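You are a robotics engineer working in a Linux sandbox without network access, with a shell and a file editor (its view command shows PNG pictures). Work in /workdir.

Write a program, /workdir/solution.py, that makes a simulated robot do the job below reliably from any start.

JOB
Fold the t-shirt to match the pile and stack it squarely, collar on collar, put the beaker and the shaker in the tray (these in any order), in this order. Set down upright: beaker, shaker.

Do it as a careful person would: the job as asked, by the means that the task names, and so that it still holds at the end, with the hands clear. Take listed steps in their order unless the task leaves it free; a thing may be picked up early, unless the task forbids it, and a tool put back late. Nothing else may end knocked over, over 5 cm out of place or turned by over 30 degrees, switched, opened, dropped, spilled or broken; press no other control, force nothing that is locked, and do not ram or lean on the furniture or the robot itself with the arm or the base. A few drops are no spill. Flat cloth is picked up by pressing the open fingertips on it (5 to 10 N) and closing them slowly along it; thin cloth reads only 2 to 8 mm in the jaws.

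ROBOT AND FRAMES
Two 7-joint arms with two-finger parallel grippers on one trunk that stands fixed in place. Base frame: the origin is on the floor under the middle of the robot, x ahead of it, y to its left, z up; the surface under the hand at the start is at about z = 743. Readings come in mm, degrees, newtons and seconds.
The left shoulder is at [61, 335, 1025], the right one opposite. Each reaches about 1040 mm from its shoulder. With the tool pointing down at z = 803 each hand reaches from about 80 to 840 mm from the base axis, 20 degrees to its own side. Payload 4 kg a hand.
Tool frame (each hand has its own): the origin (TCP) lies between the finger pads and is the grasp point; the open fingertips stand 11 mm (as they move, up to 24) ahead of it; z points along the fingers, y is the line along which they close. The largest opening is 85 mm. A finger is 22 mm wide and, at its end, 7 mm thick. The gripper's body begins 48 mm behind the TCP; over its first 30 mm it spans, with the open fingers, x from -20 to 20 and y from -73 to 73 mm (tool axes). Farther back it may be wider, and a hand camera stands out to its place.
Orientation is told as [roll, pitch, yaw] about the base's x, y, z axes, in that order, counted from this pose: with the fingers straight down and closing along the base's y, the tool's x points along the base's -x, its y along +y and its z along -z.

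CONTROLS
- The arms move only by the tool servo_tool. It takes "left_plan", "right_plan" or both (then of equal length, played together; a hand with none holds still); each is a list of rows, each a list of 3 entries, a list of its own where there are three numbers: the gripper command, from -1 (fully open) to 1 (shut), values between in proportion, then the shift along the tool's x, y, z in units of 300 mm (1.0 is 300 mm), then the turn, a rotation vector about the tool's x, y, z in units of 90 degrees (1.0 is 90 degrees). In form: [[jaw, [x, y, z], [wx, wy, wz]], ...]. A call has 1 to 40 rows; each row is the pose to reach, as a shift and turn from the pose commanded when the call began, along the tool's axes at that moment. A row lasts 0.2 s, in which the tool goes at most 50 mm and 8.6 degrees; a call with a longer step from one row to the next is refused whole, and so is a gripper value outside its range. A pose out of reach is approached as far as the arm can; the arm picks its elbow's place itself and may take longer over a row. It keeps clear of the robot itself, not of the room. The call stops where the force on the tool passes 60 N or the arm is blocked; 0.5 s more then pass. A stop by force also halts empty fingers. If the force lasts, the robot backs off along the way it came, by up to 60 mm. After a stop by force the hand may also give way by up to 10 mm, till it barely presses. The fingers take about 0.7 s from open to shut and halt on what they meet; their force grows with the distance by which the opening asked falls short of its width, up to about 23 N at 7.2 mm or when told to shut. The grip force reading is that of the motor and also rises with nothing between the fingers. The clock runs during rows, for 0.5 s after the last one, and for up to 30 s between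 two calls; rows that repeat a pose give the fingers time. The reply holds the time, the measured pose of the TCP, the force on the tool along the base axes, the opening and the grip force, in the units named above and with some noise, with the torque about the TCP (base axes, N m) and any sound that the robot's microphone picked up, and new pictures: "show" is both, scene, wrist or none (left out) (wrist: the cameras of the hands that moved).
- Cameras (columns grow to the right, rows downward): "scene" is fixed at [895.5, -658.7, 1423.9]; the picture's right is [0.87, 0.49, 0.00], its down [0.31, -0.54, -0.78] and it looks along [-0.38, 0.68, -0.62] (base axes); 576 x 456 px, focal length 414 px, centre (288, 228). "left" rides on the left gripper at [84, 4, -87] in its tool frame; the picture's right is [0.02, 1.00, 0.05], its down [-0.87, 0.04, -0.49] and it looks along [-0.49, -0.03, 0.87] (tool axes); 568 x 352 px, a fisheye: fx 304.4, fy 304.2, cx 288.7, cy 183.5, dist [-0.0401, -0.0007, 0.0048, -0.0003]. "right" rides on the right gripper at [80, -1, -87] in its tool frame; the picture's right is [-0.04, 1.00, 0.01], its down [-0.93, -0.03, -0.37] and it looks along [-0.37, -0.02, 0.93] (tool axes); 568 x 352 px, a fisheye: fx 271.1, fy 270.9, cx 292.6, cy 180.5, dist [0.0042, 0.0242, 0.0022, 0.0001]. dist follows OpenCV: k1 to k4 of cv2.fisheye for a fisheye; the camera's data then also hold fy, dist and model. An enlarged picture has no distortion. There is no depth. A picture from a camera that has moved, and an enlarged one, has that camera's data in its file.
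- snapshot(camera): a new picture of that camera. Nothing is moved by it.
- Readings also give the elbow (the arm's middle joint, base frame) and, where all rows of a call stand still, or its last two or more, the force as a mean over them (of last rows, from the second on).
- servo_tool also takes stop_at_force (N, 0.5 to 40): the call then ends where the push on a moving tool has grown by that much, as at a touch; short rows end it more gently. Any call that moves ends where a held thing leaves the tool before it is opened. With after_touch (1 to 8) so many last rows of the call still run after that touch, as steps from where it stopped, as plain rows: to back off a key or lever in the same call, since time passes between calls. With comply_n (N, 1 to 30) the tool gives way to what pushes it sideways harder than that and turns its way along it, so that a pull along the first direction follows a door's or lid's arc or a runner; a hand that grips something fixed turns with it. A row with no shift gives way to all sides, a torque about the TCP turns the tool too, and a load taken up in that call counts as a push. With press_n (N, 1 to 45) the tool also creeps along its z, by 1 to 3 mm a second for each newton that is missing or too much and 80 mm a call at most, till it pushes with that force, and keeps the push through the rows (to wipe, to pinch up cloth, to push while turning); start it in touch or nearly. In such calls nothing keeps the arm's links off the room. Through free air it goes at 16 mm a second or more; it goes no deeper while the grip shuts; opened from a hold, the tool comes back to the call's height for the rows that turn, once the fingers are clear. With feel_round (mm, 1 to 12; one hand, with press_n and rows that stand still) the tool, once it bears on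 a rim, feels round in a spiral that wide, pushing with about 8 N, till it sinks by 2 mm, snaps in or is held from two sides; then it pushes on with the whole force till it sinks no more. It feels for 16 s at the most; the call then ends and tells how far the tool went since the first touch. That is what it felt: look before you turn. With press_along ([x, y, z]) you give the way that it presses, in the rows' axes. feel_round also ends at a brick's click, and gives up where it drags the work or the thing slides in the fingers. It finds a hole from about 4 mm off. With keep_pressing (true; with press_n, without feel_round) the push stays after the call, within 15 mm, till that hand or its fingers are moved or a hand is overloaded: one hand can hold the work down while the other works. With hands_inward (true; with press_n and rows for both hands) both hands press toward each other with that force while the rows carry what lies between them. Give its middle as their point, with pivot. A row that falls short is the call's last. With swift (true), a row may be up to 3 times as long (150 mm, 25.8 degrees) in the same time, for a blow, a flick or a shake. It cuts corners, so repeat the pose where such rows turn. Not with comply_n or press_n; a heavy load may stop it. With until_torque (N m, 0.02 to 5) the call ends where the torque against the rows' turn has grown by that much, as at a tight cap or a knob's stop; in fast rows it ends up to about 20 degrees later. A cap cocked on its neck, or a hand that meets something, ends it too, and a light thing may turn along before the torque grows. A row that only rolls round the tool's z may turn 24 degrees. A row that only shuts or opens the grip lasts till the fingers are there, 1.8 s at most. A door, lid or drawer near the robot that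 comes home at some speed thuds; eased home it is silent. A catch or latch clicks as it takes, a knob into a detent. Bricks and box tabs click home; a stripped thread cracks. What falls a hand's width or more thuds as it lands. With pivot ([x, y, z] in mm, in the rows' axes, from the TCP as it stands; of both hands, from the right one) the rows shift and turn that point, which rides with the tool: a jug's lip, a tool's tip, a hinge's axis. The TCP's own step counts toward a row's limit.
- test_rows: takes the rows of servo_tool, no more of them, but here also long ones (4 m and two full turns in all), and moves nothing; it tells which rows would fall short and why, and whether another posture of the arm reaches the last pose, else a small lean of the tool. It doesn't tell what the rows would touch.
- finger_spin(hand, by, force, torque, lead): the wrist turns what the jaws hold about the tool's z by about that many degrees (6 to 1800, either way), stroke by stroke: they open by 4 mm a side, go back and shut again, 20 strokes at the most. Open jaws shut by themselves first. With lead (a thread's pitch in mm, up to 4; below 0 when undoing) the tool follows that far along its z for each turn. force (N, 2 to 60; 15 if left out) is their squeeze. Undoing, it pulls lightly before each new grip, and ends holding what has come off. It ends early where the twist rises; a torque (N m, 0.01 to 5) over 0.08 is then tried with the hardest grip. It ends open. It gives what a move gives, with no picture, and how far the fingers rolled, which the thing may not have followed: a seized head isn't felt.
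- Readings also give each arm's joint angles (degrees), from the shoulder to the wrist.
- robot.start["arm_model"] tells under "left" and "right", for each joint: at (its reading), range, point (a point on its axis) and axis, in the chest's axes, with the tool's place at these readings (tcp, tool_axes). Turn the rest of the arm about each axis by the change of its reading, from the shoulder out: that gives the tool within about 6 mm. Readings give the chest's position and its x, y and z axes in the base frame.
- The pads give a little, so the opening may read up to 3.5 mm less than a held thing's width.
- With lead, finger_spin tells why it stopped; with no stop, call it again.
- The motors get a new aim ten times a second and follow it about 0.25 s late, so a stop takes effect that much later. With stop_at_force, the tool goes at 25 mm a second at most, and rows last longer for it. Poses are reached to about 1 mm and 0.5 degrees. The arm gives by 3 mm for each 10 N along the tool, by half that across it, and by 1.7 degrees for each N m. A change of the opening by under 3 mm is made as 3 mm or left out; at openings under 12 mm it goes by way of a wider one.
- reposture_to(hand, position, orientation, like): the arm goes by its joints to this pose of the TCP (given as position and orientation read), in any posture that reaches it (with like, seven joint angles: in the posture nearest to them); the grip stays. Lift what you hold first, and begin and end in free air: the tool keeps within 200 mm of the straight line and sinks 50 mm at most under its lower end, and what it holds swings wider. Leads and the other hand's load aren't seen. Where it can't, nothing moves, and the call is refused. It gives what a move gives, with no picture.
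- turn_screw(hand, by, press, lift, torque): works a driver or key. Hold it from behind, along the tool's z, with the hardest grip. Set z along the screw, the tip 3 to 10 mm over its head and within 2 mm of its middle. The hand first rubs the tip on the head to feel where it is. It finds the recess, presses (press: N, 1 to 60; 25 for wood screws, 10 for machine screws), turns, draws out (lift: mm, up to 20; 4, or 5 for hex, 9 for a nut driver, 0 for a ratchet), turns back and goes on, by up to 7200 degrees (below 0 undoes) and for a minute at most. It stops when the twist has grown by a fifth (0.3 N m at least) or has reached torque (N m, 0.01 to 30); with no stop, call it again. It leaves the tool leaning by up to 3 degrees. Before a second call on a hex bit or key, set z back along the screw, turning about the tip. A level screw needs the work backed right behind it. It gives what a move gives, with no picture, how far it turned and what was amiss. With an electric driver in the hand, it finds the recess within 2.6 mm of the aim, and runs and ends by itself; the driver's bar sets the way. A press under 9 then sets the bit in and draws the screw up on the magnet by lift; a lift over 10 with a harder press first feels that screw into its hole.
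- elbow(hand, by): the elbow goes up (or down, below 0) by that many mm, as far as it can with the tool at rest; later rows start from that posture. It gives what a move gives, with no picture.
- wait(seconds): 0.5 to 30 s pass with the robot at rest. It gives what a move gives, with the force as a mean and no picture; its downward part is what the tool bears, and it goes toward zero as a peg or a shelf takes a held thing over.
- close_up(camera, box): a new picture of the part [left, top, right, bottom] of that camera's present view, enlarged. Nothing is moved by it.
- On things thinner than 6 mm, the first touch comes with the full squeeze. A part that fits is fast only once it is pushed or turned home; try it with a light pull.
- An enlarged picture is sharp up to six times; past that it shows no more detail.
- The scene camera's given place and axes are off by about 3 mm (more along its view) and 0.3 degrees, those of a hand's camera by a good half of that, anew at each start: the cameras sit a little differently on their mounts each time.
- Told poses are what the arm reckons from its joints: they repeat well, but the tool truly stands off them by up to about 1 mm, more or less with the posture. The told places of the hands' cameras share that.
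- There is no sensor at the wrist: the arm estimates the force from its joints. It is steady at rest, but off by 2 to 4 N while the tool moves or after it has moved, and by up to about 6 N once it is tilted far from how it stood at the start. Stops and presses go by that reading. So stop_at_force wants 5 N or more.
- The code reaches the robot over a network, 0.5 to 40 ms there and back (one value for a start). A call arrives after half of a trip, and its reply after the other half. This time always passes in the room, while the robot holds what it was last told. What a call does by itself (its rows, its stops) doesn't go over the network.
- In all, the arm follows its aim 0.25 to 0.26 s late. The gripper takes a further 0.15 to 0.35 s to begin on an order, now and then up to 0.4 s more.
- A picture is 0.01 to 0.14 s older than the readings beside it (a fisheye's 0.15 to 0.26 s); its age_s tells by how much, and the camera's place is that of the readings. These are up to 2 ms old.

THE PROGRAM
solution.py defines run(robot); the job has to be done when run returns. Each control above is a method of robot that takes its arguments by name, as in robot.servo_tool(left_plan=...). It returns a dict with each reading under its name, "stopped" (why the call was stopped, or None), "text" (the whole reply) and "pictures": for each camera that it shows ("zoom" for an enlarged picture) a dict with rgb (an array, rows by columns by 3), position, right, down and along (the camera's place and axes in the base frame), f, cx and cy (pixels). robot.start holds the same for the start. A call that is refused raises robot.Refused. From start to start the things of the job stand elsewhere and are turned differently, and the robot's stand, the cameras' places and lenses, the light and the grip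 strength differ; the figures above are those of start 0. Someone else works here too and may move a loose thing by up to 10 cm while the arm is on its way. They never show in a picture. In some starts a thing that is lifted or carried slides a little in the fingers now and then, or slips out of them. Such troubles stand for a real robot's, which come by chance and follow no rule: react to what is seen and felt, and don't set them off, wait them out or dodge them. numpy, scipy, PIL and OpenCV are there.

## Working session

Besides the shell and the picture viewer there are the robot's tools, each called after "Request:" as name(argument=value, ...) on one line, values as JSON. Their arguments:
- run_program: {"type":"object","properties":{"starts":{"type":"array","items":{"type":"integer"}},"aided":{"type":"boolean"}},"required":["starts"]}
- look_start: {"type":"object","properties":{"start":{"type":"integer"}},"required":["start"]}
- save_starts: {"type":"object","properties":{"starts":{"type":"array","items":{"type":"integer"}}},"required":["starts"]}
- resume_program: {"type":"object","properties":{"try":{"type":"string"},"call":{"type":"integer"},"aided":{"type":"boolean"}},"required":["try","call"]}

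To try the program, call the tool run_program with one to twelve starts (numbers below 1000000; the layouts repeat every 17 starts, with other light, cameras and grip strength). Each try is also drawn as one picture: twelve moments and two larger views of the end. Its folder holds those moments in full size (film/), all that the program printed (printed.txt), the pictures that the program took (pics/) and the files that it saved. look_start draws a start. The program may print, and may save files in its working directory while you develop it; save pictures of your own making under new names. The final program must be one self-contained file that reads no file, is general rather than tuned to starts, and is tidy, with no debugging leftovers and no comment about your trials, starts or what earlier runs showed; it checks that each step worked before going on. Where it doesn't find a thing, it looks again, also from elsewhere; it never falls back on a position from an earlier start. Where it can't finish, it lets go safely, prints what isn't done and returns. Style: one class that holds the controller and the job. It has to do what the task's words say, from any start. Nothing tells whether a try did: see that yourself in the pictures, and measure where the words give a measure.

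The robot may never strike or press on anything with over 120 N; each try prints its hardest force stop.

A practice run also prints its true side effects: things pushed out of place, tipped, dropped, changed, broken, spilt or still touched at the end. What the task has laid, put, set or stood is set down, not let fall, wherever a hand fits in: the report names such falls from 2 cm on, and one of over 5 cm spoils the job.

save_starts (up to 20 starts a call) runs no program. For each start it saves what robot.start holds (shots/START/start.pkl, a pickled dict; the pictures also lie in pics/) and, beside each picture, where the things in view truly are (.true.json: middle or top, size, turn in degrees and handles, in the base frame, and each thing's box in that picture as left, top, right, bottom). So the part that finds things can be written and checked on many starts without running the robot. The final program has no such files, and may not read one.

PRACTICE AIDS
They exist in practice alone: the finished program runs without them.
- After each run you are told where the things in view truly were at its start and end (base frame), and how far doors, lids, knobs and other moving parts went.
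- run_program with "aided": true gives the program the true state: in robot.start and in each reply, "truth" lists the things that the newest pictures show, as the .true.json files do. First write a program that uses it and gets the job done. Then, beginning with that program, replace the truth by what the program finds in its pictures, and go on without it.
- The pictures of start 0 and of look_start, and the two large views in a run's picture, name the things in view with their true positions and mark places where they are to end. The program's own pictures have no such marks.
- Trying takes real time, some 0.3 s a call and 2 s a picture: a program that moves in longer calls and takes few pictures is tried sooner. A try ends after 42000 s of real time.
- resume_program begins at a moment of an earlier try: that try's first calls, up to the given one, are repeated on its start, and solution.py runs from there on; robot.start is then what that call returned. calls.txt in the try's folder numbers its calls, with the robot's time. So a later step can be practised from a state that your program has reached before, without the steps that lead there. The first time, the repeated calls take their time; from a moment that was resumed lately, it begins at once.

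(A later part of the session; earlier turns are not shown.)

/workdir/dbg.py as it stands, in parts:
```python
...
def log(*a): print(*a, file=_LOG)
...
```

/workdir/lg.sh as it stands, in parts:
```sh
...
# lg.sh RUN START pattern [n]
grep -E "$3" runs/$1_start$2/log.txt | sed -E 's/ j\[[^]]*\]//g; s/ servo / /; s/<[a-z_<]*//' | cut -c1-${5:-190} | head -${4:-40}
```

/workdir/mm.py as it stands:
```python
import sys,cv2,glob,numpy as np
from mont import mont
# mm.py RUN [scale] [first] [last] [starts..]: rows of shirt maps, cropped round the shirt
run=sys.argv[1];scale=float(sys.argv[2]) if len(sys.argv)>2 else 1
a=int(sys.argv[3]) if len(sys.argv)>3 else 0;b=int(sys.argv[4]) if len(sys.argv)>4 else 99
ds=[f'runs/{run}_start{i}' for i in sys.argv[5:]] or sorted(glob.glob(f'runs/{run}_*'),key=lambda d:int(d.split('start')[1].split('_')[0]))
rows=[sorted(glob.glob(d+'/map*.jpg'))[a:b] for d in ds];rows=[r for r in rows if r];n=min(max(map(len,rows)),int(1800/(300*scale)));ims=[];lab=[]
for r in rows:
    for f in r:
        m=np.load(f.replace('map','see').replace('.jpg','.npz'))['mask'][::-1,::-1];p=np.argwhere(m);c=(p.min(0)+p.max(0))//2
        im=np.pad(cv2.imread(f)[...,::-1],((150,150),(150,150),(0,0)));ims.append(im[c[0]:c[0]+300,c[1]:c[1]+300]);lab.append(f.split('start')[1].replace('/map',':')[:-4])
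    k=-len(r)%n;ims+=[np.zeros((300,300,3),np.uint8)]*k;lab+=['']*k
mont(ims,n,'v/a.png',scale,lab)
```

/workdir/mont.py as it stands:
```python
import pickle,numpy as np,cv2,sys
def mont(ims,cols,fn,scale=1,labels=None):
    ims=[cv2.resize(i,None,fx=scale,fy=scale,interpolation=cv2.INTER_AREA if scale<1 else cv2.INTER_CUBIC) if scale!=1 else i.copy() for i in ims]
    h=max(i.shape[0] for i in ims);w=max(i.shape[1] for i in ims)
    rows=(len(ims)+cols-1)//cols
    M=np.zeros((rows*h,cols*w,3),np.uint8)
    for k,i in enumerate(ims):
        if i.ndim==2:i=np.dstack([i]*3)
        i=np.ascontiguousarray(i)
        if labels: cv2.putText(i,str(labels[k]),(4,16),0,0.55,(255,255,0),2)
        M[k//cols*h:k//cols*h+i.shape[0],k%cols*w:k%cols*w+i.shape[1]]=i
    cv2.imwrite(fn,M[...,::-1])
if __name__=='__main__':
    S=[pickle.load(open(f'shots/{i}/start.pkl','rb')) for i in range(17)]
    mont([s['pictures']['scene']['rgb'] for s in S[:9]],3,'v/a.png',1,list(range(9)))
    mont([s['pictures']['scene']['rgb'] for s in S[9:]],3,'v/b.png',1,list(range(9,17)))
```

Request:
run_program(starts=[0,1,2,3,4,5,6,7,8,9,11,12], aided=true)

```text
start 0: the program ran to its end; ended at 483 s after 243 calls; force stops 0; side effects: none; picture: runs/014_start0/film.png
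truly, at the start (base frame, mm): teal t-shirt middle [475.0, 452.0, 776.0], its own corners (two of the hem, then the upper outer ends) [[474.0, 404.0, 744.0], [449.0, 466.0, 744.0], [413.0, 526.0, 744.0], [535.0, 402.0, 744.0]], the middle of its top edge [453.0, 483.0, 795.0], 18% lying open; beaker middle [627.0, 324.0, 773.0], turned -146.0 degrees; tray top [701.0, -247.0, 748.0], turned -99.0 degrees; shaker middle [686.0, 497.0, 779.0], turned -111.0 degrees; folded teal t-shirt middle [482.0, -285.0, 774.0], turned -84.0 degrees; folded teal t-shirt middle [494.0, -278.0, 753.0], turned -87.0 degrees
truly, at the end (base frame, mm): teal t-shirt middle [509.0, -241.0, 782.0], its own corners (two of the hem, then the upper outer ends) [[631.0, -203.0, 745.0], [535.0, -198.0, 790.0], [513.0, -340.0, 790.0], [671.0, -214.0, 757.0]], the middle of its top edge [522.0, -392.0, 779.0], 42% lying open; beaker middle [706.0, -209.0, 777.0], turned -155.0 degrees; tray top [701.0, -247.0, 748.0], turned -99.0 degrees; shaker middle [697.0, -285.0, 784.0], turned -122.0 degrees

start 1: the program ran to its end; ended at 496 s after 230 calls; force stops 0; side effects: none; picture: runs/014_start1/film.png
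truly, at the start (base frame, mm): teal t-shirt middle [473.0, 432.0, 777.0], its own corners (two of the hem, then the upper outer ends) [[442.0, 395.0, 745.0], [461.0, 459.0, 745.0], [468.0, 529.0, 745.0], [489.0, 356.0, 744.0]], the middle of its top edge [474.0, 470.0, 795.0], 18% lying open; beaker middle [609.0, 349.0, 771.0], turned 33.0 degrees; tray top [759.0, -273.0, 748.0], turned -65.0 degrees; shaker middle [740.0, 248.0, 782.0], turned 101.0 degrees; folded teal t-shirt middle [545.0, -305.0, 774.0], turned -81.0 degrees; folded teal t-shirt middle [554.0, -299.0, 753.0], turned -84.0 degrees
truly, at the end (base frame, mm): teal t-shirt middle [539.0, -308.0, 798.0], its own corners (two of the hem, then the upper outer ends) [[590.0, -249.0, 799.0], [660.0, -362.0, 788.0], [575.0, -312.0, 799.0], [540.0, -261.0, 792.0]], the middle of its top edge [644.0, -278.0, 786.0], 30% lying open; beaker middle [745.0, -239.0, 776.0], turned 30.0 degrees; tray top [759.0, -273.0, 748.0], turned -65.0 degrees; shaker middle [776.0, -306.0, 787.0], turned 3.0 degrees

start 2: the program ran to its end; ended at 499 s after 227 calls; force stops 0; side effects: none; picture: runs/014_start2/film.png
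truly, at the start (base frame, mm): teal t-shirt middle [582.0, 338.0, 764.0], its own corners (two of the hem, then the upper outer ends) [[553.0, 299.0, 732.0], [569.0, 363.0, 732.0], [574.0, 433.0, 732.0], [602.0, 262.0, 732.0]], the middle of its top edge [582.0, 376.0, 783.0], 19% lying open; beaker middle [707.0, 174.0, 760.0], turned 42.0 degrees; tray top [606.0, -423.0, 736.0], turned -102.0 degrees; shaker middle [795.0, 263.0, 771.0], turned 44.0 degrees; folded teal t-shirt middle [424.0, -380.0, 762.0], turned -99.0 degrees; folded teal t-shirt middle [437.0, -377.0, 741.0], turned -102.0 degrees
truly, at the end (base frame, mm): teal t-shirt middle [609.0, -66.0, 739.0], its own corners (two of the hem, then the upper outer ends) [[834.0, -35.0, 750.0], [789.0, -219.0, 732.0], [507.0, -218.0, 732.0], [532.0, -21.0, 750.0]], the middle of its top edge [426.0, -2.0, 732.0], 68% lying open; beaker middle [618.0, -666.0, 760.0], turned -56.0 degrees; tray top [606.0, -423.0, 736.0], turned -102.0 degrees; shaker middle [502.0, -645.0, 771.0], turned -31.0 degrees
4200: raise Exception('time')
                              ^^^^^^^^^^^^^^^^^^^^^^^
Exception: time

start 3: the program ran to its end; ended at 407 s after 203 calls; force stops 0; side effects: none; picture: runs/014_start3/film.png
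truly, at the start (base frame, mm): teal t-shirt middle [455.0, 174.0, 777.0], its own corners (two of the hem, then the upper outer ends) [[425.0, 136.0, 745.0], [442.0, 200.0, 745.0], [449.0, 270.0, 745.0], [473.0, 98.0, 744.0]], the middle of its top edge [456.0, 212.0, 795.0], 18% lying open; beaker middle [641.0, 331.0, 772.0], turned 57.0 degrees; tray top [661.0, -432.0, 748.0], turned -72.0 degrees; shaker middle [621.0, 55.0, 780.0], turned -51.0 degrees; folded teal t-shirt middle [438.0, -470.0, 774.0], turned -89.0 degrees; folded teal t-shirt middle [448.0, -465.0, 753.0], turned -92.0 degrees
truly, at the end (base frame, mm): teal t-shirt middle [426.0, -470.0, 797.0], its own corners (two of the hem, then the upper outer ends) [[494.0, -433.0, 791.0], [512.0, -505.0, 802.0], [456.0, -544.0, 792.0], [472.0, -404.0, 796.0]], the middle of its top edge [531.0, -473.0, 786.0], 30% lying open; beaker middle [648.0, -397.0, 777.0], turned 0.0 degrees; tray top [661.0, -432.0, 748.0], turned -72.0 degrees; shaker middle [672.0, -470.0, 785.0], turned -140.0 degrees

start 4: the program ran to its end; ended at 504 s after 236 calls; force stops 0; side effects: none; picture: runs/014_start4/film.png
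truly, at the start (base frame, mm): teal t-shirt middle [533.0, 222.0, 774.0], its own corners (two of the hem, then the upper outer ends) [[512.0, 178.0, 742.0], [514.0, 245.0, 742.0], [505.0, 314.0, 742.0], [567.0, 152.0, 742.0]], the middle of its top edge [525.0, 259.0, 793.0], 18% lying open; beaker middle [756.0, 92.0, 769.0], turned 60.0 degrees; tray top [545.0, -509.0, 745.0], turned -112.0 degrees; shaker middle [669.0, -2.0, 778.0], turned -35.0 degrees; folded teal t-shirt middle [348.0, -492.0, 772.0], turned -103.0 degrees; folded teal t-shirt middle [358.0, -492.0, 751.0], turned -105.0 degrees; tray middle [545.0, -509.0, 748.0], turned -112.0 degrees
truly, at the end (base frame, mm): teal t-shirt middle [554.0, -33.0, 748.0], its own corners (two of the hem, then the upper outer ends) [[764.0, -50.0, 754.0], [747.0, -134.0, 762.0], [454.0, -74.0, 757.0], [499.0, 60.0, 763.0]], the middle of its top edge [365.0, 4.0, 742.0], 54% lying open; beaker middle [665.0, -797.0, 769.0], turned -10.0 degrees; tray top [545.0, -509.0, 745.0], turned -112.0 degrees; shaker middle [566.0, -747.0, 778.0], turned -103.0 degrees
4200: raise Exception('time')
                              ^^^^^^^^^^^^^^^^^^^^^^^
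Exception: time

start 5: the program ran to its end; ended at 188 s after 164 calls; force stops 0; side effects: shop tray was pushed out of place; picture: runs/014_start5/film.png
truly, at the start (base frame, mm): teal t-shirt middle [579.0, 180.0, 778.0], its own corners (two of the hem, then the upper outer ends) [[563.0, 134.0, 746.0], [558.0, 201.0, 746.0], [541.0, 269.0, 746.0], [621.0, 114.0, 745.0]], the middle of its top edge [567.0, 216.0, 796.0], 18% lying open; beaker middle [752.0, 394.0, 770.0], turned 89.0 degrees; tray top [766.0, -434.0, 749.0], turned -96.0 degrees; shaker middle [701.0, 236.0, 780.0], turned 171.0 degrees; folded teal t-shirt middle [569.0, -484.0, 775.0], turned -90.0 degrees; folded teal t-shirt middle [579.0, -481.0, 754.0], turned -93.0 degrees; tray middle [766.0, -434.0, 752.0], turned -96.0 degrees
truly, at the end (base frame, mm): teal t-shirt middle [579.0, 180.0, 777.0], its own corners (two of the hem, then the upper outer ends) [[563.0, 134.0, 746.0], [558.0, 201.0, 746.0], [541.0, 269.0, 746.0], [621.0, 115.0, 745.0]], the middle of its top edge [567.0, 216.0, 796.0], 18% lying open; beaker middle [752.0, 394.0, 770.0], turned 89.0 degrees; tray top [758.0, -488.0, 749.0], turned -99.0 degrees; shaker middle [785.0, -382.0, 780.0], turned 120.0 degrees
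ved out of the shirt's way")
<run_path>.Trouble: the cups could not be moved out of the shirt's way

start 6: the program ran to its end; ended at 499 s after 239 calls; force stops 0; side effects: none; picture: runs/014_start6/film.png
truly, at the start (base frame, mm): teal t-shirt middle [556.0, 302.0, 772.0], its own corners (two of the hem, then the upper outer ends) [[521.0, 268.0, 740.0], [547.0, 329.0, 740.0], [564.0, 398.0, 740.0], [563.0, 224.0, 740.0]], the middle of its top edge [562.0, 339.0, 791.0], 18% lying open; beaker middle [715.0, 256.0, 766.0], turned -9.0 degrees; tray top [617.0, -420.0, 744.0], turned -102.0 degrees; shaker middle [659.0, 397.0, 776.0], turned 170.0 degrees; folded teal t-shirt middle [418.0, -400.0, 770.0], turned -95.0 degrees; folded teal t-shirt middle [428.0, -397.0, 749.0], turned -98.0 degrees
truly, at the end (base frame, mm): teal t-shirt middle [503.0, 41.0, 746.0], its own corners (two of the hem, then the upper outer ends) [[704.0, 209.0, 744.0], [699.0, -97.0, 755.0], [400.0, -194.0, 750.0], [466.0, 263.0, 755.0]], the middle of its top edge [480.0, 19.0, 748.0], 73% lying open; beaker middle [655.0, -656.0, 766.0], turned -54.0 degrees; tray top [617.0, -420.0, 744.0], turned -102.0 degrees; shaker middle [781.0, -642.0, 776.0], turned 120.0 degrees
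4200: raise Exception('time')
                              ^^^^^^^^^^^^^^^^^^^^^^^
Exception: time

start 7: the program ran to its end; ended at 132 s after 85 calls; force stops 0; side effects: none; picture: runs/014_start7/film.png
truly, at the start (base frame, mm): teal t-shirt middle [377.0, 420.0, 778.0], its own corners (two of the hem, then the upper outer ends) [[368.0, 372.0, 746.0], [354.0, 437.0, 746.0], [329.0, 503.0, 746.0], [428.0, 360.0, 746.0]], the middle of its top edge [361.0, 454.0, 797.0], 19% lying open; beaker middle [536.0, 270.0, 775.0], turned 18.0 degrees; tray top [665.0, -284.0, 750.0], turned -75.0 degrees; shaker middle [641.0, 426.0, 781.0], turned 69.0 degrees; folded teal t-shirt middle [477.0, -355.0, 776.0], turned -78.0 degrees; folded teal t-shirt middle [488.0, -346.0, 755.0], turned -81.0 degrees
truly, at the end (base frame, mm): teal t-shirt middle [377.0, 420.0, 778.0], its own corners (two of the hem, then the upper outer ends) [[368.0, 372.0, 746.0], [354.0, 437.0, 746.0], [329.0, 503.0, 746.0], [428.0, 360.0, 746.0]], the middle of its top edge [361.0, 454.0, 797.0], 19% lying open; beaker middle [757.0, -501.0, 775.0], turned -41.0 degrees; tray top [665.0, -284.0, 750.0], turned -75.0 degrees; shaker middle [641.0, 426.0, 781.0], turned 69.0 degrees
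ved out of the shirt's way")
<run_path>.Trouble: the cups could not be moved out of the shirt's way

start 8: the program ran to its end; ended at 605 s after 260 calls; force stops 0; side effects: none; picture: runs/014_start8/film.png
truly, at the start (base frame, mm): teal t-shirt middle [377.0, 296.0, 770.0], its own corners (two of the hem, then the upper outer ends) [[372.0, 247.0, 738.0], [352.0, 311.0, 738.0], [320.0, 373.0, 738.0], [433.0, 241.0, 737.0]], the middle of its top edge [357.0, 328.0, 788.0], 19% lying open; beaker middle [563.0, 474.0, 766.0], turned 26.0 degrees; tray top [621.0, -367.0, 741.0], turned -97.0 degrees; shaker middle [552.0, 297.0, 775.0], turned 108.0 degrees; tray middle [621.0, -367.0, 744.0], turned -97.0 degrees; folded teal t-shirt middle [412.0, -407.0, 767.0], turned -84.0 degrees; folded teal t-shirt middle [421.0, -403.0, 746.0], turned -86.0 degrees
truly, at the end (base frame, mm): teal t-shirt middle [451.0, 86.0, 755.0], its own corners (two of the hem, then the upper outer ends) [[427.0, 268.0, 741.0], [458.0, 213.0, 738.0], [421.0, 29.0, 737.0], [551.0, 61.0, 738.0]], the middle of its top edge [415.0, -25.0, 748.0], 34% lying open; beaker middle [588.0, -618.0, 766.0], turned -95.0 degrees; tray top [621.0, -367.0, 741.0], turned -97.0 degrees; shaker middle [708.0, -597.0, 775.0], turned 53.0 degrees
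4200: raise Exception('time')
                              ^^^^^^^^^^^^^^^^^^^^^^^
Exception: time

start 9: the program ran to its end; ended at 501 s after 246 calls; force stops 0; side effects: none; picture: runs/014_start9/film.png
truly, at the start (base frame, mm): teal t-shirt middle [448.0, 167.0, 764.0], its own corners (two of the hem, then the upper outer ends) [[442.0, 119.0, 733.0], [424.0, 183.0, 732.0], [394.0, 247.0, 733.0], [502.0, 111.0, 732.0]], the middle of its top edge [429.0, 200.0, 783.0], 18% lying open; beaker middle [526.0, 297.0, 757.0], turned 75.0 degrees; tray top [774.0, -459.0, 736.0], turned -75.0 degrees; shaker middle [607.0, 30.0, 768.0], turned 117.0 degrees; folded teal t-shirt middle [572.0, -479.0, 762.0], turned -78.0 degrees; folded teal t-shirt middle [582.0, -474.0, 741.0], turned -80.0 degrees
truly, at the end (base frame, mm): teal t-shirt middle [554.0, -492.0, 784.0], its own corners (two of the hem, then the upper outer ends) [[613.0, -419.0, 782.0], [643.0, -545.0, 780.0], [637.0, -489.0, 775.0], [581.0, -488.0, 784.0]], the middle of its top edge [664.0, -465.0, 774.0], 31% lying open; beaker middle [762.0, -422.0, 762.0], turned 5.0 degrees; tray top [774.0, -459.0, 736.0], turned -75.0 degrees; shaker middle [858.0, -604.0, 756.0], turned 153.0 degrees; tray middle [774.0, -459.0, 739.0], turned -75.0 degrees; folded teal t-shirt middle [568.0, -482.0, 762.0], turned -78.0 degrees; folded teal t-shirt middle [578.0, -477.0, 741.0], turned -81.0 degrees
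ble(f"the {name} did not get to its place")
<run_path>.Trouble: the shaker did not get to its place

start 11: the program ran to its end; ended at 616 s after 311 calls; force stops 0; side effects: none; picture: runs/014_start11/film.png
truly, at the start (base frame, mm): teal t-shirt middle [545.0, 381.0, 772.0], its own corners (two of the hem, then the upper outer ends) [[522.0, 339.0, 740.0], [528.0, 405.0, 740.0], [522.0, 475.0, 740.0], [576.0, 310.0, 740.0]], the middle of its top edge [539.0, 419.0, 791.0], 19% lying open; beaker middle [667.0, 288.0, 767.0], turned 90.0 degrees; tray top [766.0, -261.0, 743.0], turned -101.0 degrees; shaker middle [734.0, 458.0, 776.0], turned 163.0 degrees; folded teal t-shirt middle [533.0, -265.0, 770.0], turned -90.0 degrees; folded teal t-shirt middle [543.0, -261.0, 749.0], turned -93.0 degrees
truly, at the end (base frame, mm): teal t-shirt middle [526.0, -261.0, 795.0], its own corners (two of the hem, then the upper outer ends) [[592.0, -205.0, 788.0], [595.0, -303.0, 794.0], [565.0, -246.0, 792.0], [535.0, -211.0, 802.0]], the middle of its top edge [631.0, -267.0, 783.0], 27% lying open; beaker middle [772.0, -226.0, 772.0], turned 72.0 degrees; tray top [766.0, -260.0, 743.0], turned -101.0 degrees; shaker middle [758.0, -298.0, 781.0], turned 164.0 degrees

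start 12: the program ran to its end; ended at 217 s after 132 calls; force stops 0; side effects: none; picture: runs/014_start12/film.png
truly, at the start (base frame, mm): teal t-shirt middle [475.0, 448.0, 777.0], its own corners (two of the hem, then the upper outer ends) [[461.0, 401.0, 745.0], [454.0, 468.0, 745.0], [434.0, 535.0, 745.0], [520.0, 384.0, 744.0]], the middle of its top edge [462.0, 484.0, 795.0], 18% lying open; beaker middle [566.0, 268.0, 770.0], turned -37.0 degrees; tray top [763.0, -264.0, 748.0], turned -95.0 degrees; shaker middle [656.0, 459.0, 783.0], turned 65.0 degrees; folded teal t-shirt middle [535.0, -189.0, 775.0], turned -76.0 degrees; folded teal t-shirt middle [545.0, -182.0, 753.0], turned -79.0 degrees; tray middle [763.0, -264.0, 751.0], turned -95.0 degrees
truly, at the end (base frame, mm): teal t-shirt middle [577.0, 125.0, 774.0], its own corners (two of the hem, then the upper outer ends) [[598.0, 63.0, 745.0], [603.0, 154.0, 745.0], [493.0, 64.0, 745.0], [665.0, 104.0, 744.0]], the middle of its top edge [539.0, 209.0, 747.0], 25% lying open; beaker middle [836.0, -466.0, 770.0], turned -111.0 degrees; tray top [763.0, -264.0, 748.0], turned -95.0 degrees; shaker middle [712.0, -506.0, 783.0], turned -29.0 degrees; folded teal t-shirt middle [545.0, -182.0, 753.0], turned -79.0 degrees; folded teal t-shirt middle [535.0, -189.0, 775.0], turned -76.0 degrees
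ow
    raise Trouble("the cloth slipped or caught")
<run_path>.Trouble: the cloth slipped or caught
```

```bash
cd /workdir; cat > sm.sh <<'E'
#!/bin/bash
# sm.sh RUN [starts]: one-line story of each start
r=$1; shift; L="$@"; [ -z "$L" ] && L=$(ls -d runs/${r}_start* | sed 's/.*start//' | sort -n)
for s in $L; do echo -n "$s: "; grep -E '^(VARIANT|DO|TROUBLE|END|RESULT|NOTE)' runs/${r}_start$s/log.txt | sed -E 's/^DO //; s/TROUBLE the/!/; s/TROUBLE/!/; s/plan_lay/lay/; s/draw_out/draw/; s/fold_//; s/ \[[0-9]+, [0-9]+\]//; s/ cpu.*//; s/VARIANT/V/' | cut -c1-${W:-60} | uniq | tr '\n' ';'; echo; done
E
chmod +x sm.sh; ./sm.sh 014; python mm.py 014 0.6 0 99 0 1 3 9 11
```

```text
0: V 0 [ 45. 150.];draw 99 -0.03;lay 125 0.42 1 -1;lay 137 0.47 1 1;sides 149 0.47;over 149;over 160;across 171;stack 186;fill_tray 197;END w3460;
1: V 55 [ 45. 150.];draw 77 0.0;lay 101 0.34 8 1;lay 113 0.56 8 -1;lay 113 0.56 98 -1;lay 125 0.62 8 1;sides 136 0.78;over 136;over 147;across 159;stack 174;fill_tray 186;END w3514;
2: V 80 [ 45. 150.];draw 76 0.01;draw 99 0.31;draw 123 0.44;draw 145 0.37;draw 167 0.26;lay 190 0.4 -13 -1;lay 202 0.7 -13 1;sides 214 0.6;over 214;END w4238;
3: V 0 [ 62. 176.];draw 73 0.0;lay 99 0.43 -1 1;sides 111 0.64;over 111;over 122;across 133;stack 148;fill_tray 159;END w2965;
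4: V 55 [ 62. 176.];draw 73 0.01;draw 97 0.27;draw 121 0.43;draw 146 0.4;lay 171 0.4 -11 1;lay 171 0.4 79 1;lay 184 0.58 -11 1;sides 195 0.67;over 195;over 207;across 218;! fingers missed the cloth;END w4255;
5: V 80 [ 62. 176.];! shaker did not get to its place;! shaker was not found standing;END w290;
6: V 0 [ 45. 150.];draw 76 0.03;lay 102 0.54 -6 -1;sides 114 0.62;over 114;over 126;! shirt's sides did not fold straight;draw 146 0.43;lay 172 0.36 -6 1;lay 172 0.36 84 1;draw 184 0.41;draw 209 0.38;END w4288;
7: V 55 [ 45. 150.];! right hand cannot carry the shaker;END w140;
8: V 80 [ 45. 150.];draw 90 -0.01;! cloth slipped or caught;draw 109 0.12;draw 135 0.19;draw 159 0.09;draw 184 0.17;draw 209 0.21;draw 232 0.13;END w4223;
9: V 0 [ 62. 176.];draw 72 0.01;draw 97 0.4;lay 123 0.58 13 1;lay 123 0.58 103 1;lay 135 0.88 13 1;sides 146 0.85;over 146;over 157;over 169;across 180;stack 195;fill_tray 207;END w3755;
11: V 80 [ 62. 176.];draw 108 -0.0;lay 131 0.31 -2 1;! fingers missed the cloth;draw 147 0.27;draw 170 0.5;lay 194 0.47 -2 -1;lay 206 0.54 -2 1;sides 218 0.83;over 218;over 230;across 241;stack 256;fill_tray 268;END w3892;
12: V 55 [ 62. 176.];draw 103 -0.04;! cloth slipped or caught;draw 122 -0.1;END w783;
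```

View /workdir/v/a.png

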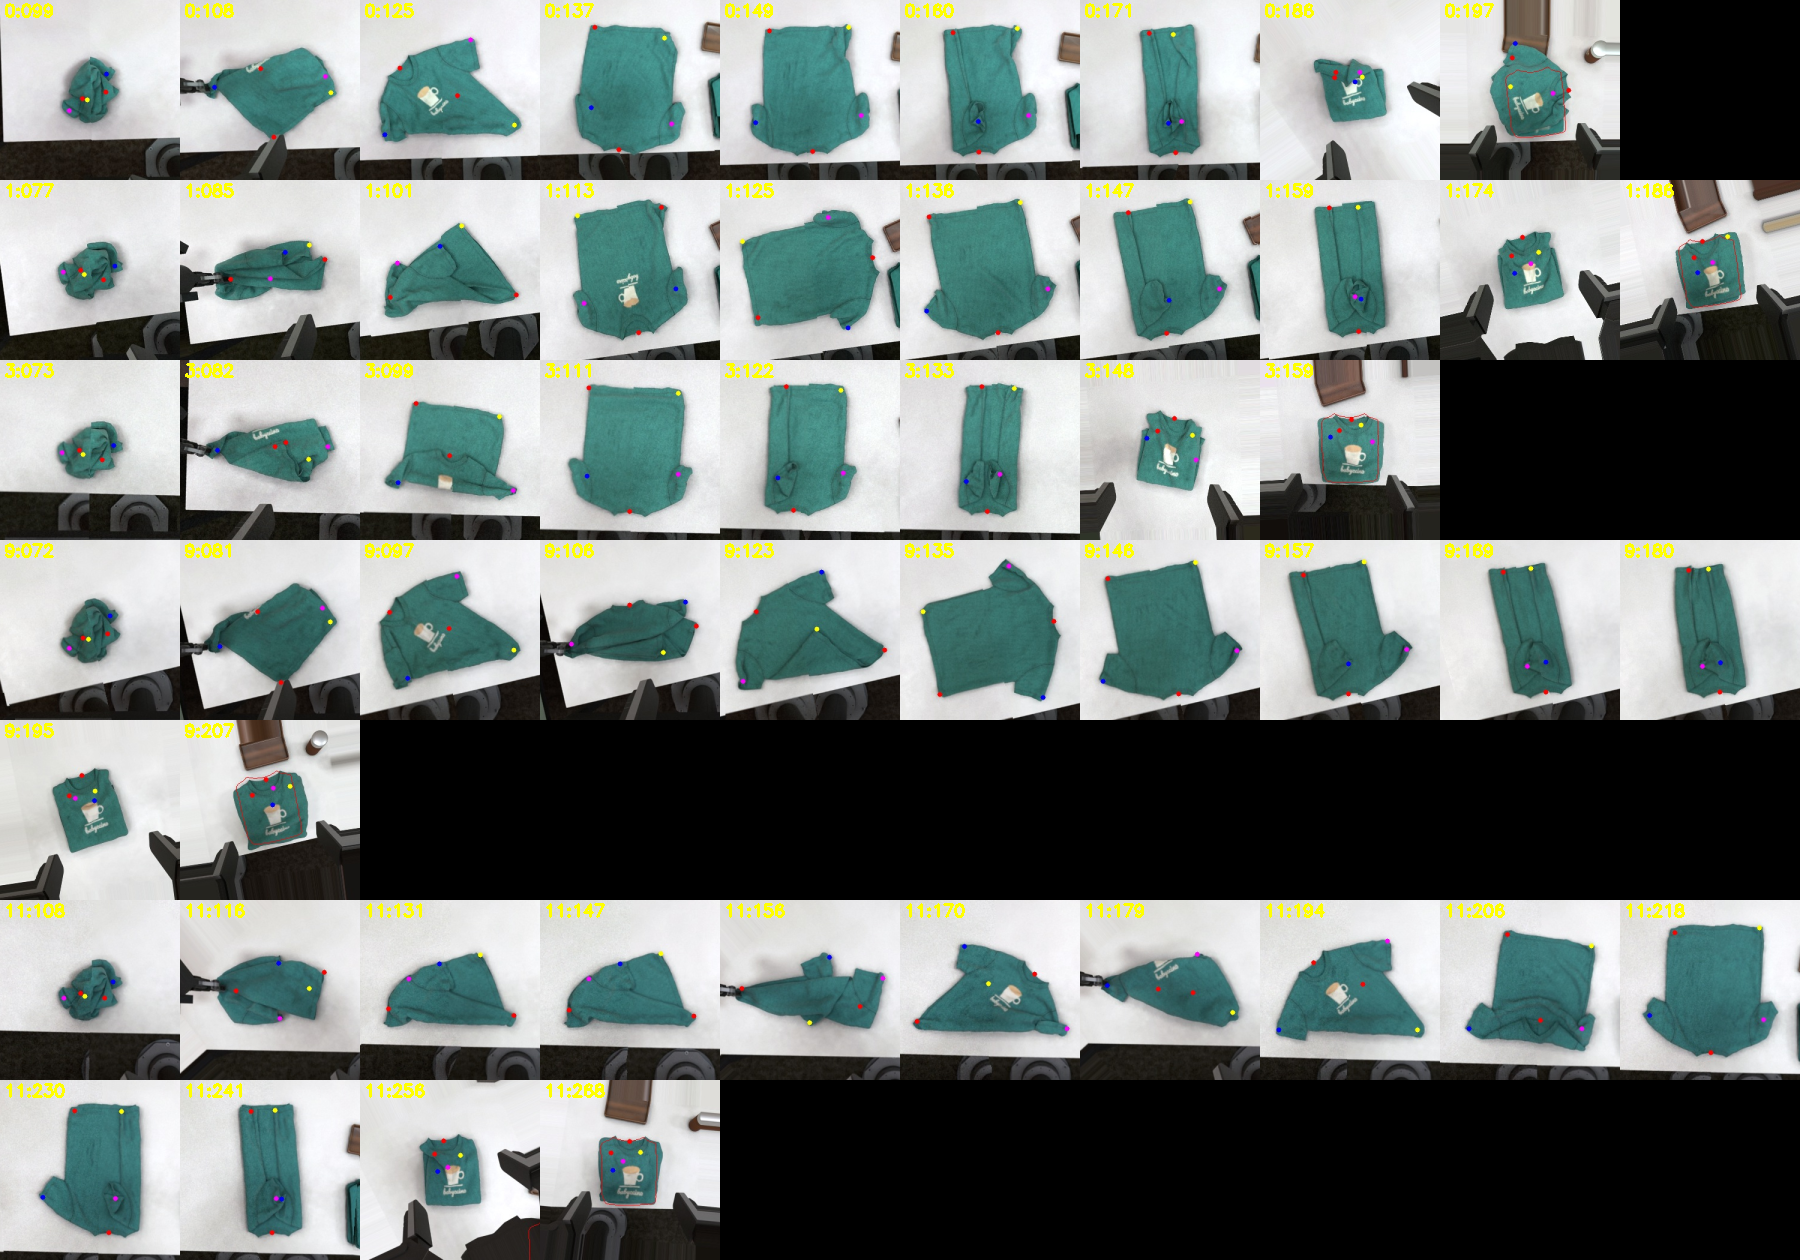

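```bash
cd /workdir && python mm.py 014 0.5 0 99 2 4 6 8; ls -l --time-style=+%H:%M runs/014_start*/log.txt | awk '{printf "%s %s; ", $6, $7}' | sed 's/runs.014_start//g; s/.log.txt//g'
```

```text
02:28 0; 02:29 1; 02:36 11; 01:44 12; 02:41 2; 02:20 3; 02:42 4; 01:35 5; 02:42 6; 01:33 7; 02:40 8; 02:34 9; 
```

View /workdir/v/a.png

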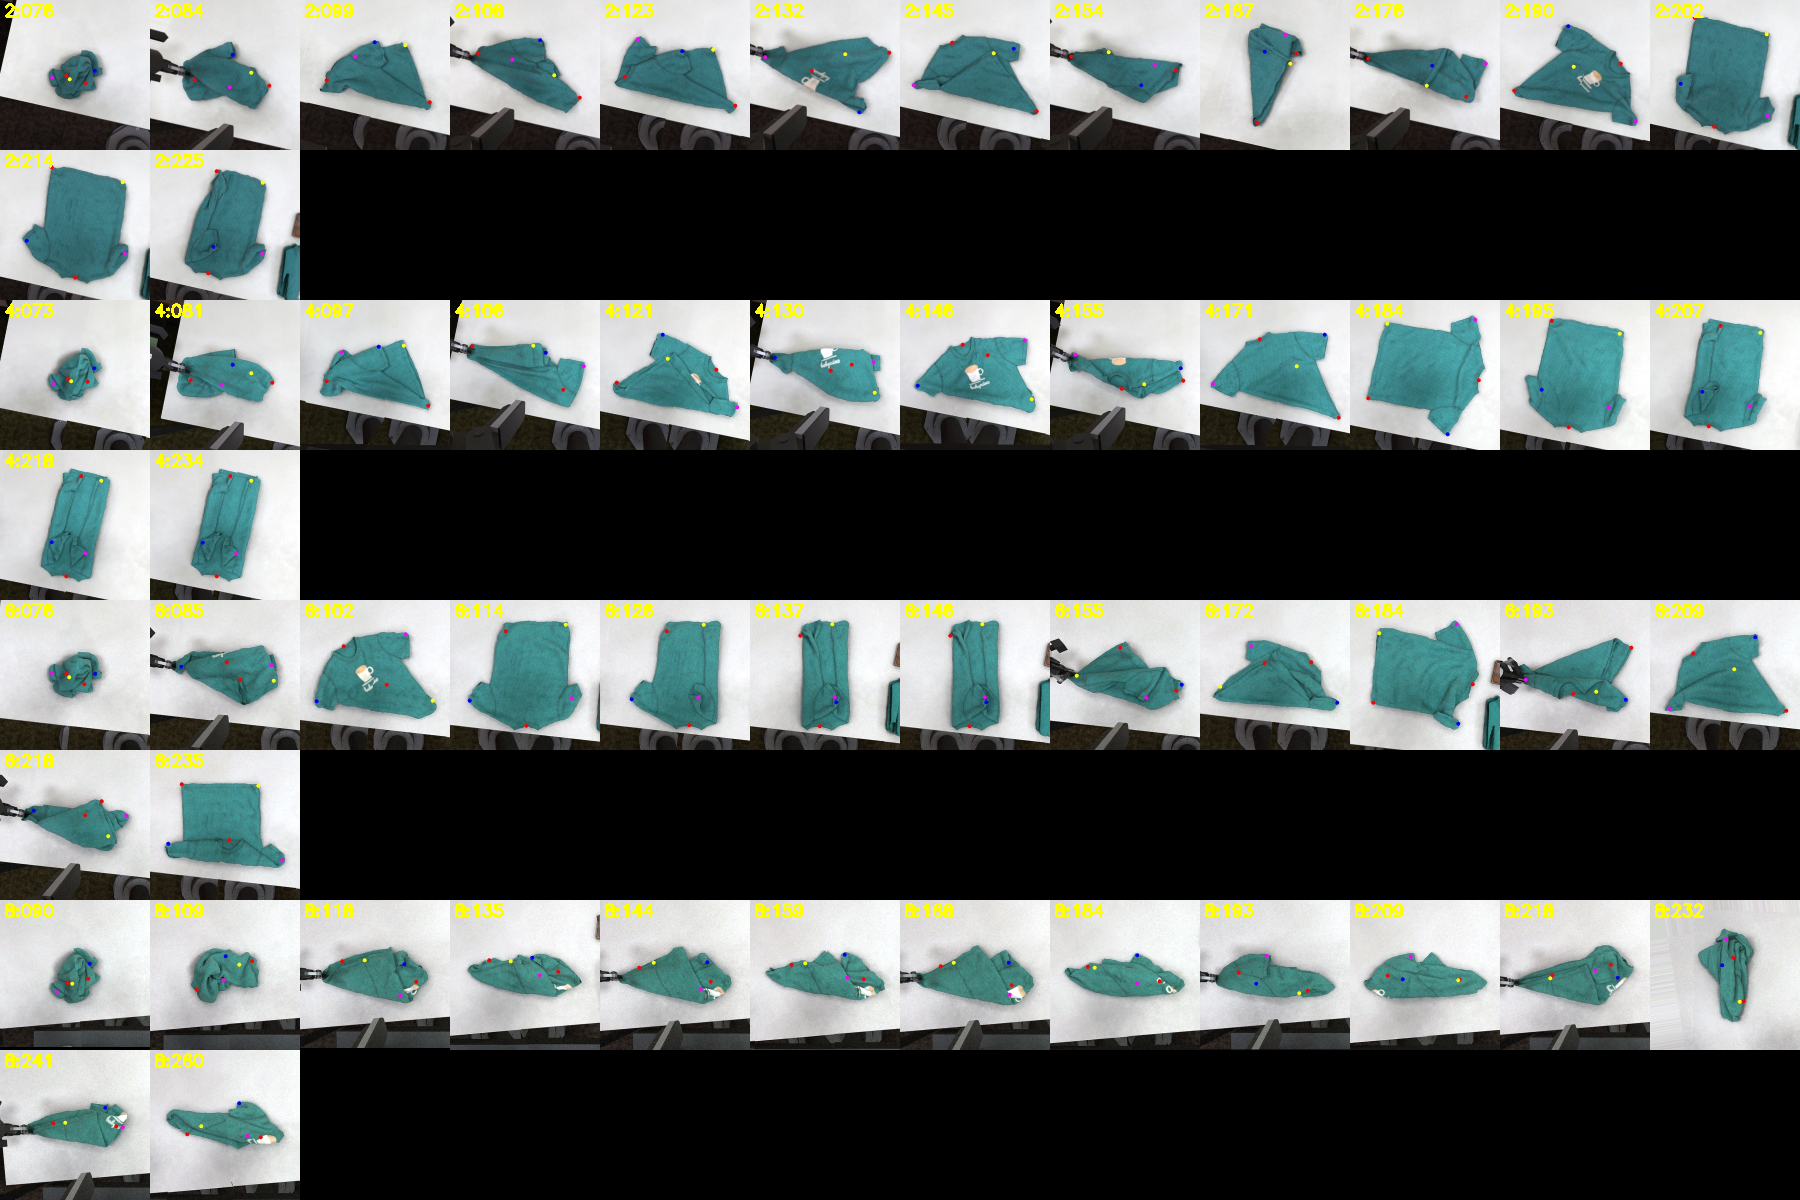

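```bash
cd /workdir
cat > mz.py <<'E'
import sys,cv2,numpy as np,glob
from mont import mont
# mz.py RUN COLS HALF SCALE start:n ...   (n<0 counts from the end)
run,cols,h,sc=sys.argv[1],int(sys.argv[2]),int(sys.argv[3]),float(sys.argv[4]);ims=[];lab=[]
for a in sys.argv[5:]:
    s,n=a.split(':');L=sorted(glob.glob(f'runs/{run}_start{s}/map*.jpg'))
    try: f=L[int(n)] if int(n)<0 else f'runs/{run}_start{s}/map{int(n):03}.jpg'
    except IndexError: continue
    m=np.load(f.replace('map','see').replace('.jpg','.npz'))['mask'][::-1,::-1];p=np.argwhere(m);c=(p.min(0)+p.max(0))//2
    im=np.pad(cv2.imread(f)[...,::-1],((h,h),(h,h),(0,0)));ims.append(im[c[0]:c[0]+2*h,c[1]:c[1]+2*h]);lab.append(s+':'+f[-7:-4])
mont(ims,cols,'v/a.png',sc,lab)
E
python mz.py 014 5 75 2 0:186 1:174 3:148 9:195 11:256 0:197 1:186 3:159 9:207 11:268; grep FOLDED runs/014_start{1,3,9,11}/log.txt | sed 's/runs.014_start//; s/.log.txt:FOLDED//' | tr '\n' ';'; grep -h TABLE runs/014_*/log.txt | sed 's/.*pile//' | tr '\n' ';'; echo; for s in 0 1 3 4 9 11; do grep -A12 'DO fold_across' runs/014_start$s/log.txt | grep -E 'servo (pinch|follow)' | tail -2 | sed -E 's/ [Fj]\[[^]]*\]//g; s/<[a-z_<]*//; s/ servo//; s/ w[0-9]+//' | cut -c1-150; done
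```

```text
1 23 [545,-304] 9.5 [230,188] 0.924;1 171 [545,-304] 9.5 [230,188] 0.924;1 174 [749,135] 9.5 [240,200] 0.901;1 186 [549,-308] 10.3 [229,218] 0.9;3 23 [435,-469] -0.0 [230,190] 0.934;3 145 [435,-469] -0.0 [230,190] 0.932;3 148 [724,-14] -11.5 [242,207] 0.886;3 159 [428,-471] -0.0 [228,218] 0.904;9 23 [571,-478] 13.3 [230,189] 0.929;9 192 [572,-478] 13.3 [230,189] 0.928;9 195 [702,108] 17.6 [243,203] 0.934;9 207 [565,-490] -74.7 [233,232] 0.883;11 23 [531,-265] -0.0 [226,186] 0.943;11 253 [531,-265] -0.0 [226,186] 0.942;11 256 [812,87] 6.3 [233,187] 0.912;11 268 [534,-270] -1.1 [222,210] 0.894; [-0.8  1.5] [0,229,189,37]; [-0.2  1.1] [0,230,188,39]; [-1.  0.] [0,226,186,38]; [ 2.8 -1.3] [0,231,190,38]; [-3.3 -1.3] [0,230,188,38]; [-3.  1.] [-1,230,190,38]; [1.5 0.5] [1,229,188,39]; [ 1. -2.] [0,232,188,40]; [-2.7  0.3] [1,231,189,38]; [-0.6  1.6] [1,231,189,37]; [-0.8 -3. ] [0,230,189,38]; [-0.8  1.2] [1,230,189,38];
#176 pinch t373.8 L[381,177] h3.1 [111,0,-1] g6.5 R[465,39] h4.5 [111,8,-1] g7.2
#177 follow t377.2 L[800,209] h15.6 [51,15,0] g2.0 R[737,57] h16.3 [51,14,0] g5.9
#164 pinch t375.4 L[405,163] h5.9 [-74,15,0] g2.7 R[420,25] h7.7 [76,23,0] g6.1
#165 follow t378.9 L[821,214] h19.8 [-64,22,0] g2.7 R[837,67] h21.9 [66,45,1] g3.1
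#138 pinch t283.8 L[397,78] h5.0 [-73,15,0] g3.1 R[391,-61] h7.2 [78,22,0] g1.8
#139 follow t287.6 L[817,61] h18.9 [-63,22,0] g3.1 R[810,-86] h17.8 [67,22,0] g1.8
#222 pinch t484.6 L[400,74] h12.8 [-83,22,0] g34.1 R[368,-68] h11.2 [77,15,0] g34.3
#223 pinch t492.3 L[403,70] h6.9 [-83,22,0] g0.0 R[369,-65] h5.8 [77,15,-1] g2.1
#185 pinch t390.9 L[363,109] h4.2 [73,0,-1] g1.5 R[370,-34] h3.8 [63,0,0] g2.4
#186 follow t394.5 L[765,167] h16.1 [63,7,0] g1.5 R[797,23] h19.7 [63,30,0] g2.0
#246 pinch t500.5 L[484,135] h6.0 [-66,15,0] g2.0 R[495,-3] h5.7 [74,23,0] g2.5
#247 follow t504.0 L[887,167] h20.9 [-55,37,0] g2.0 R[898,21] h23.1 [54,45,0] g2.0
```

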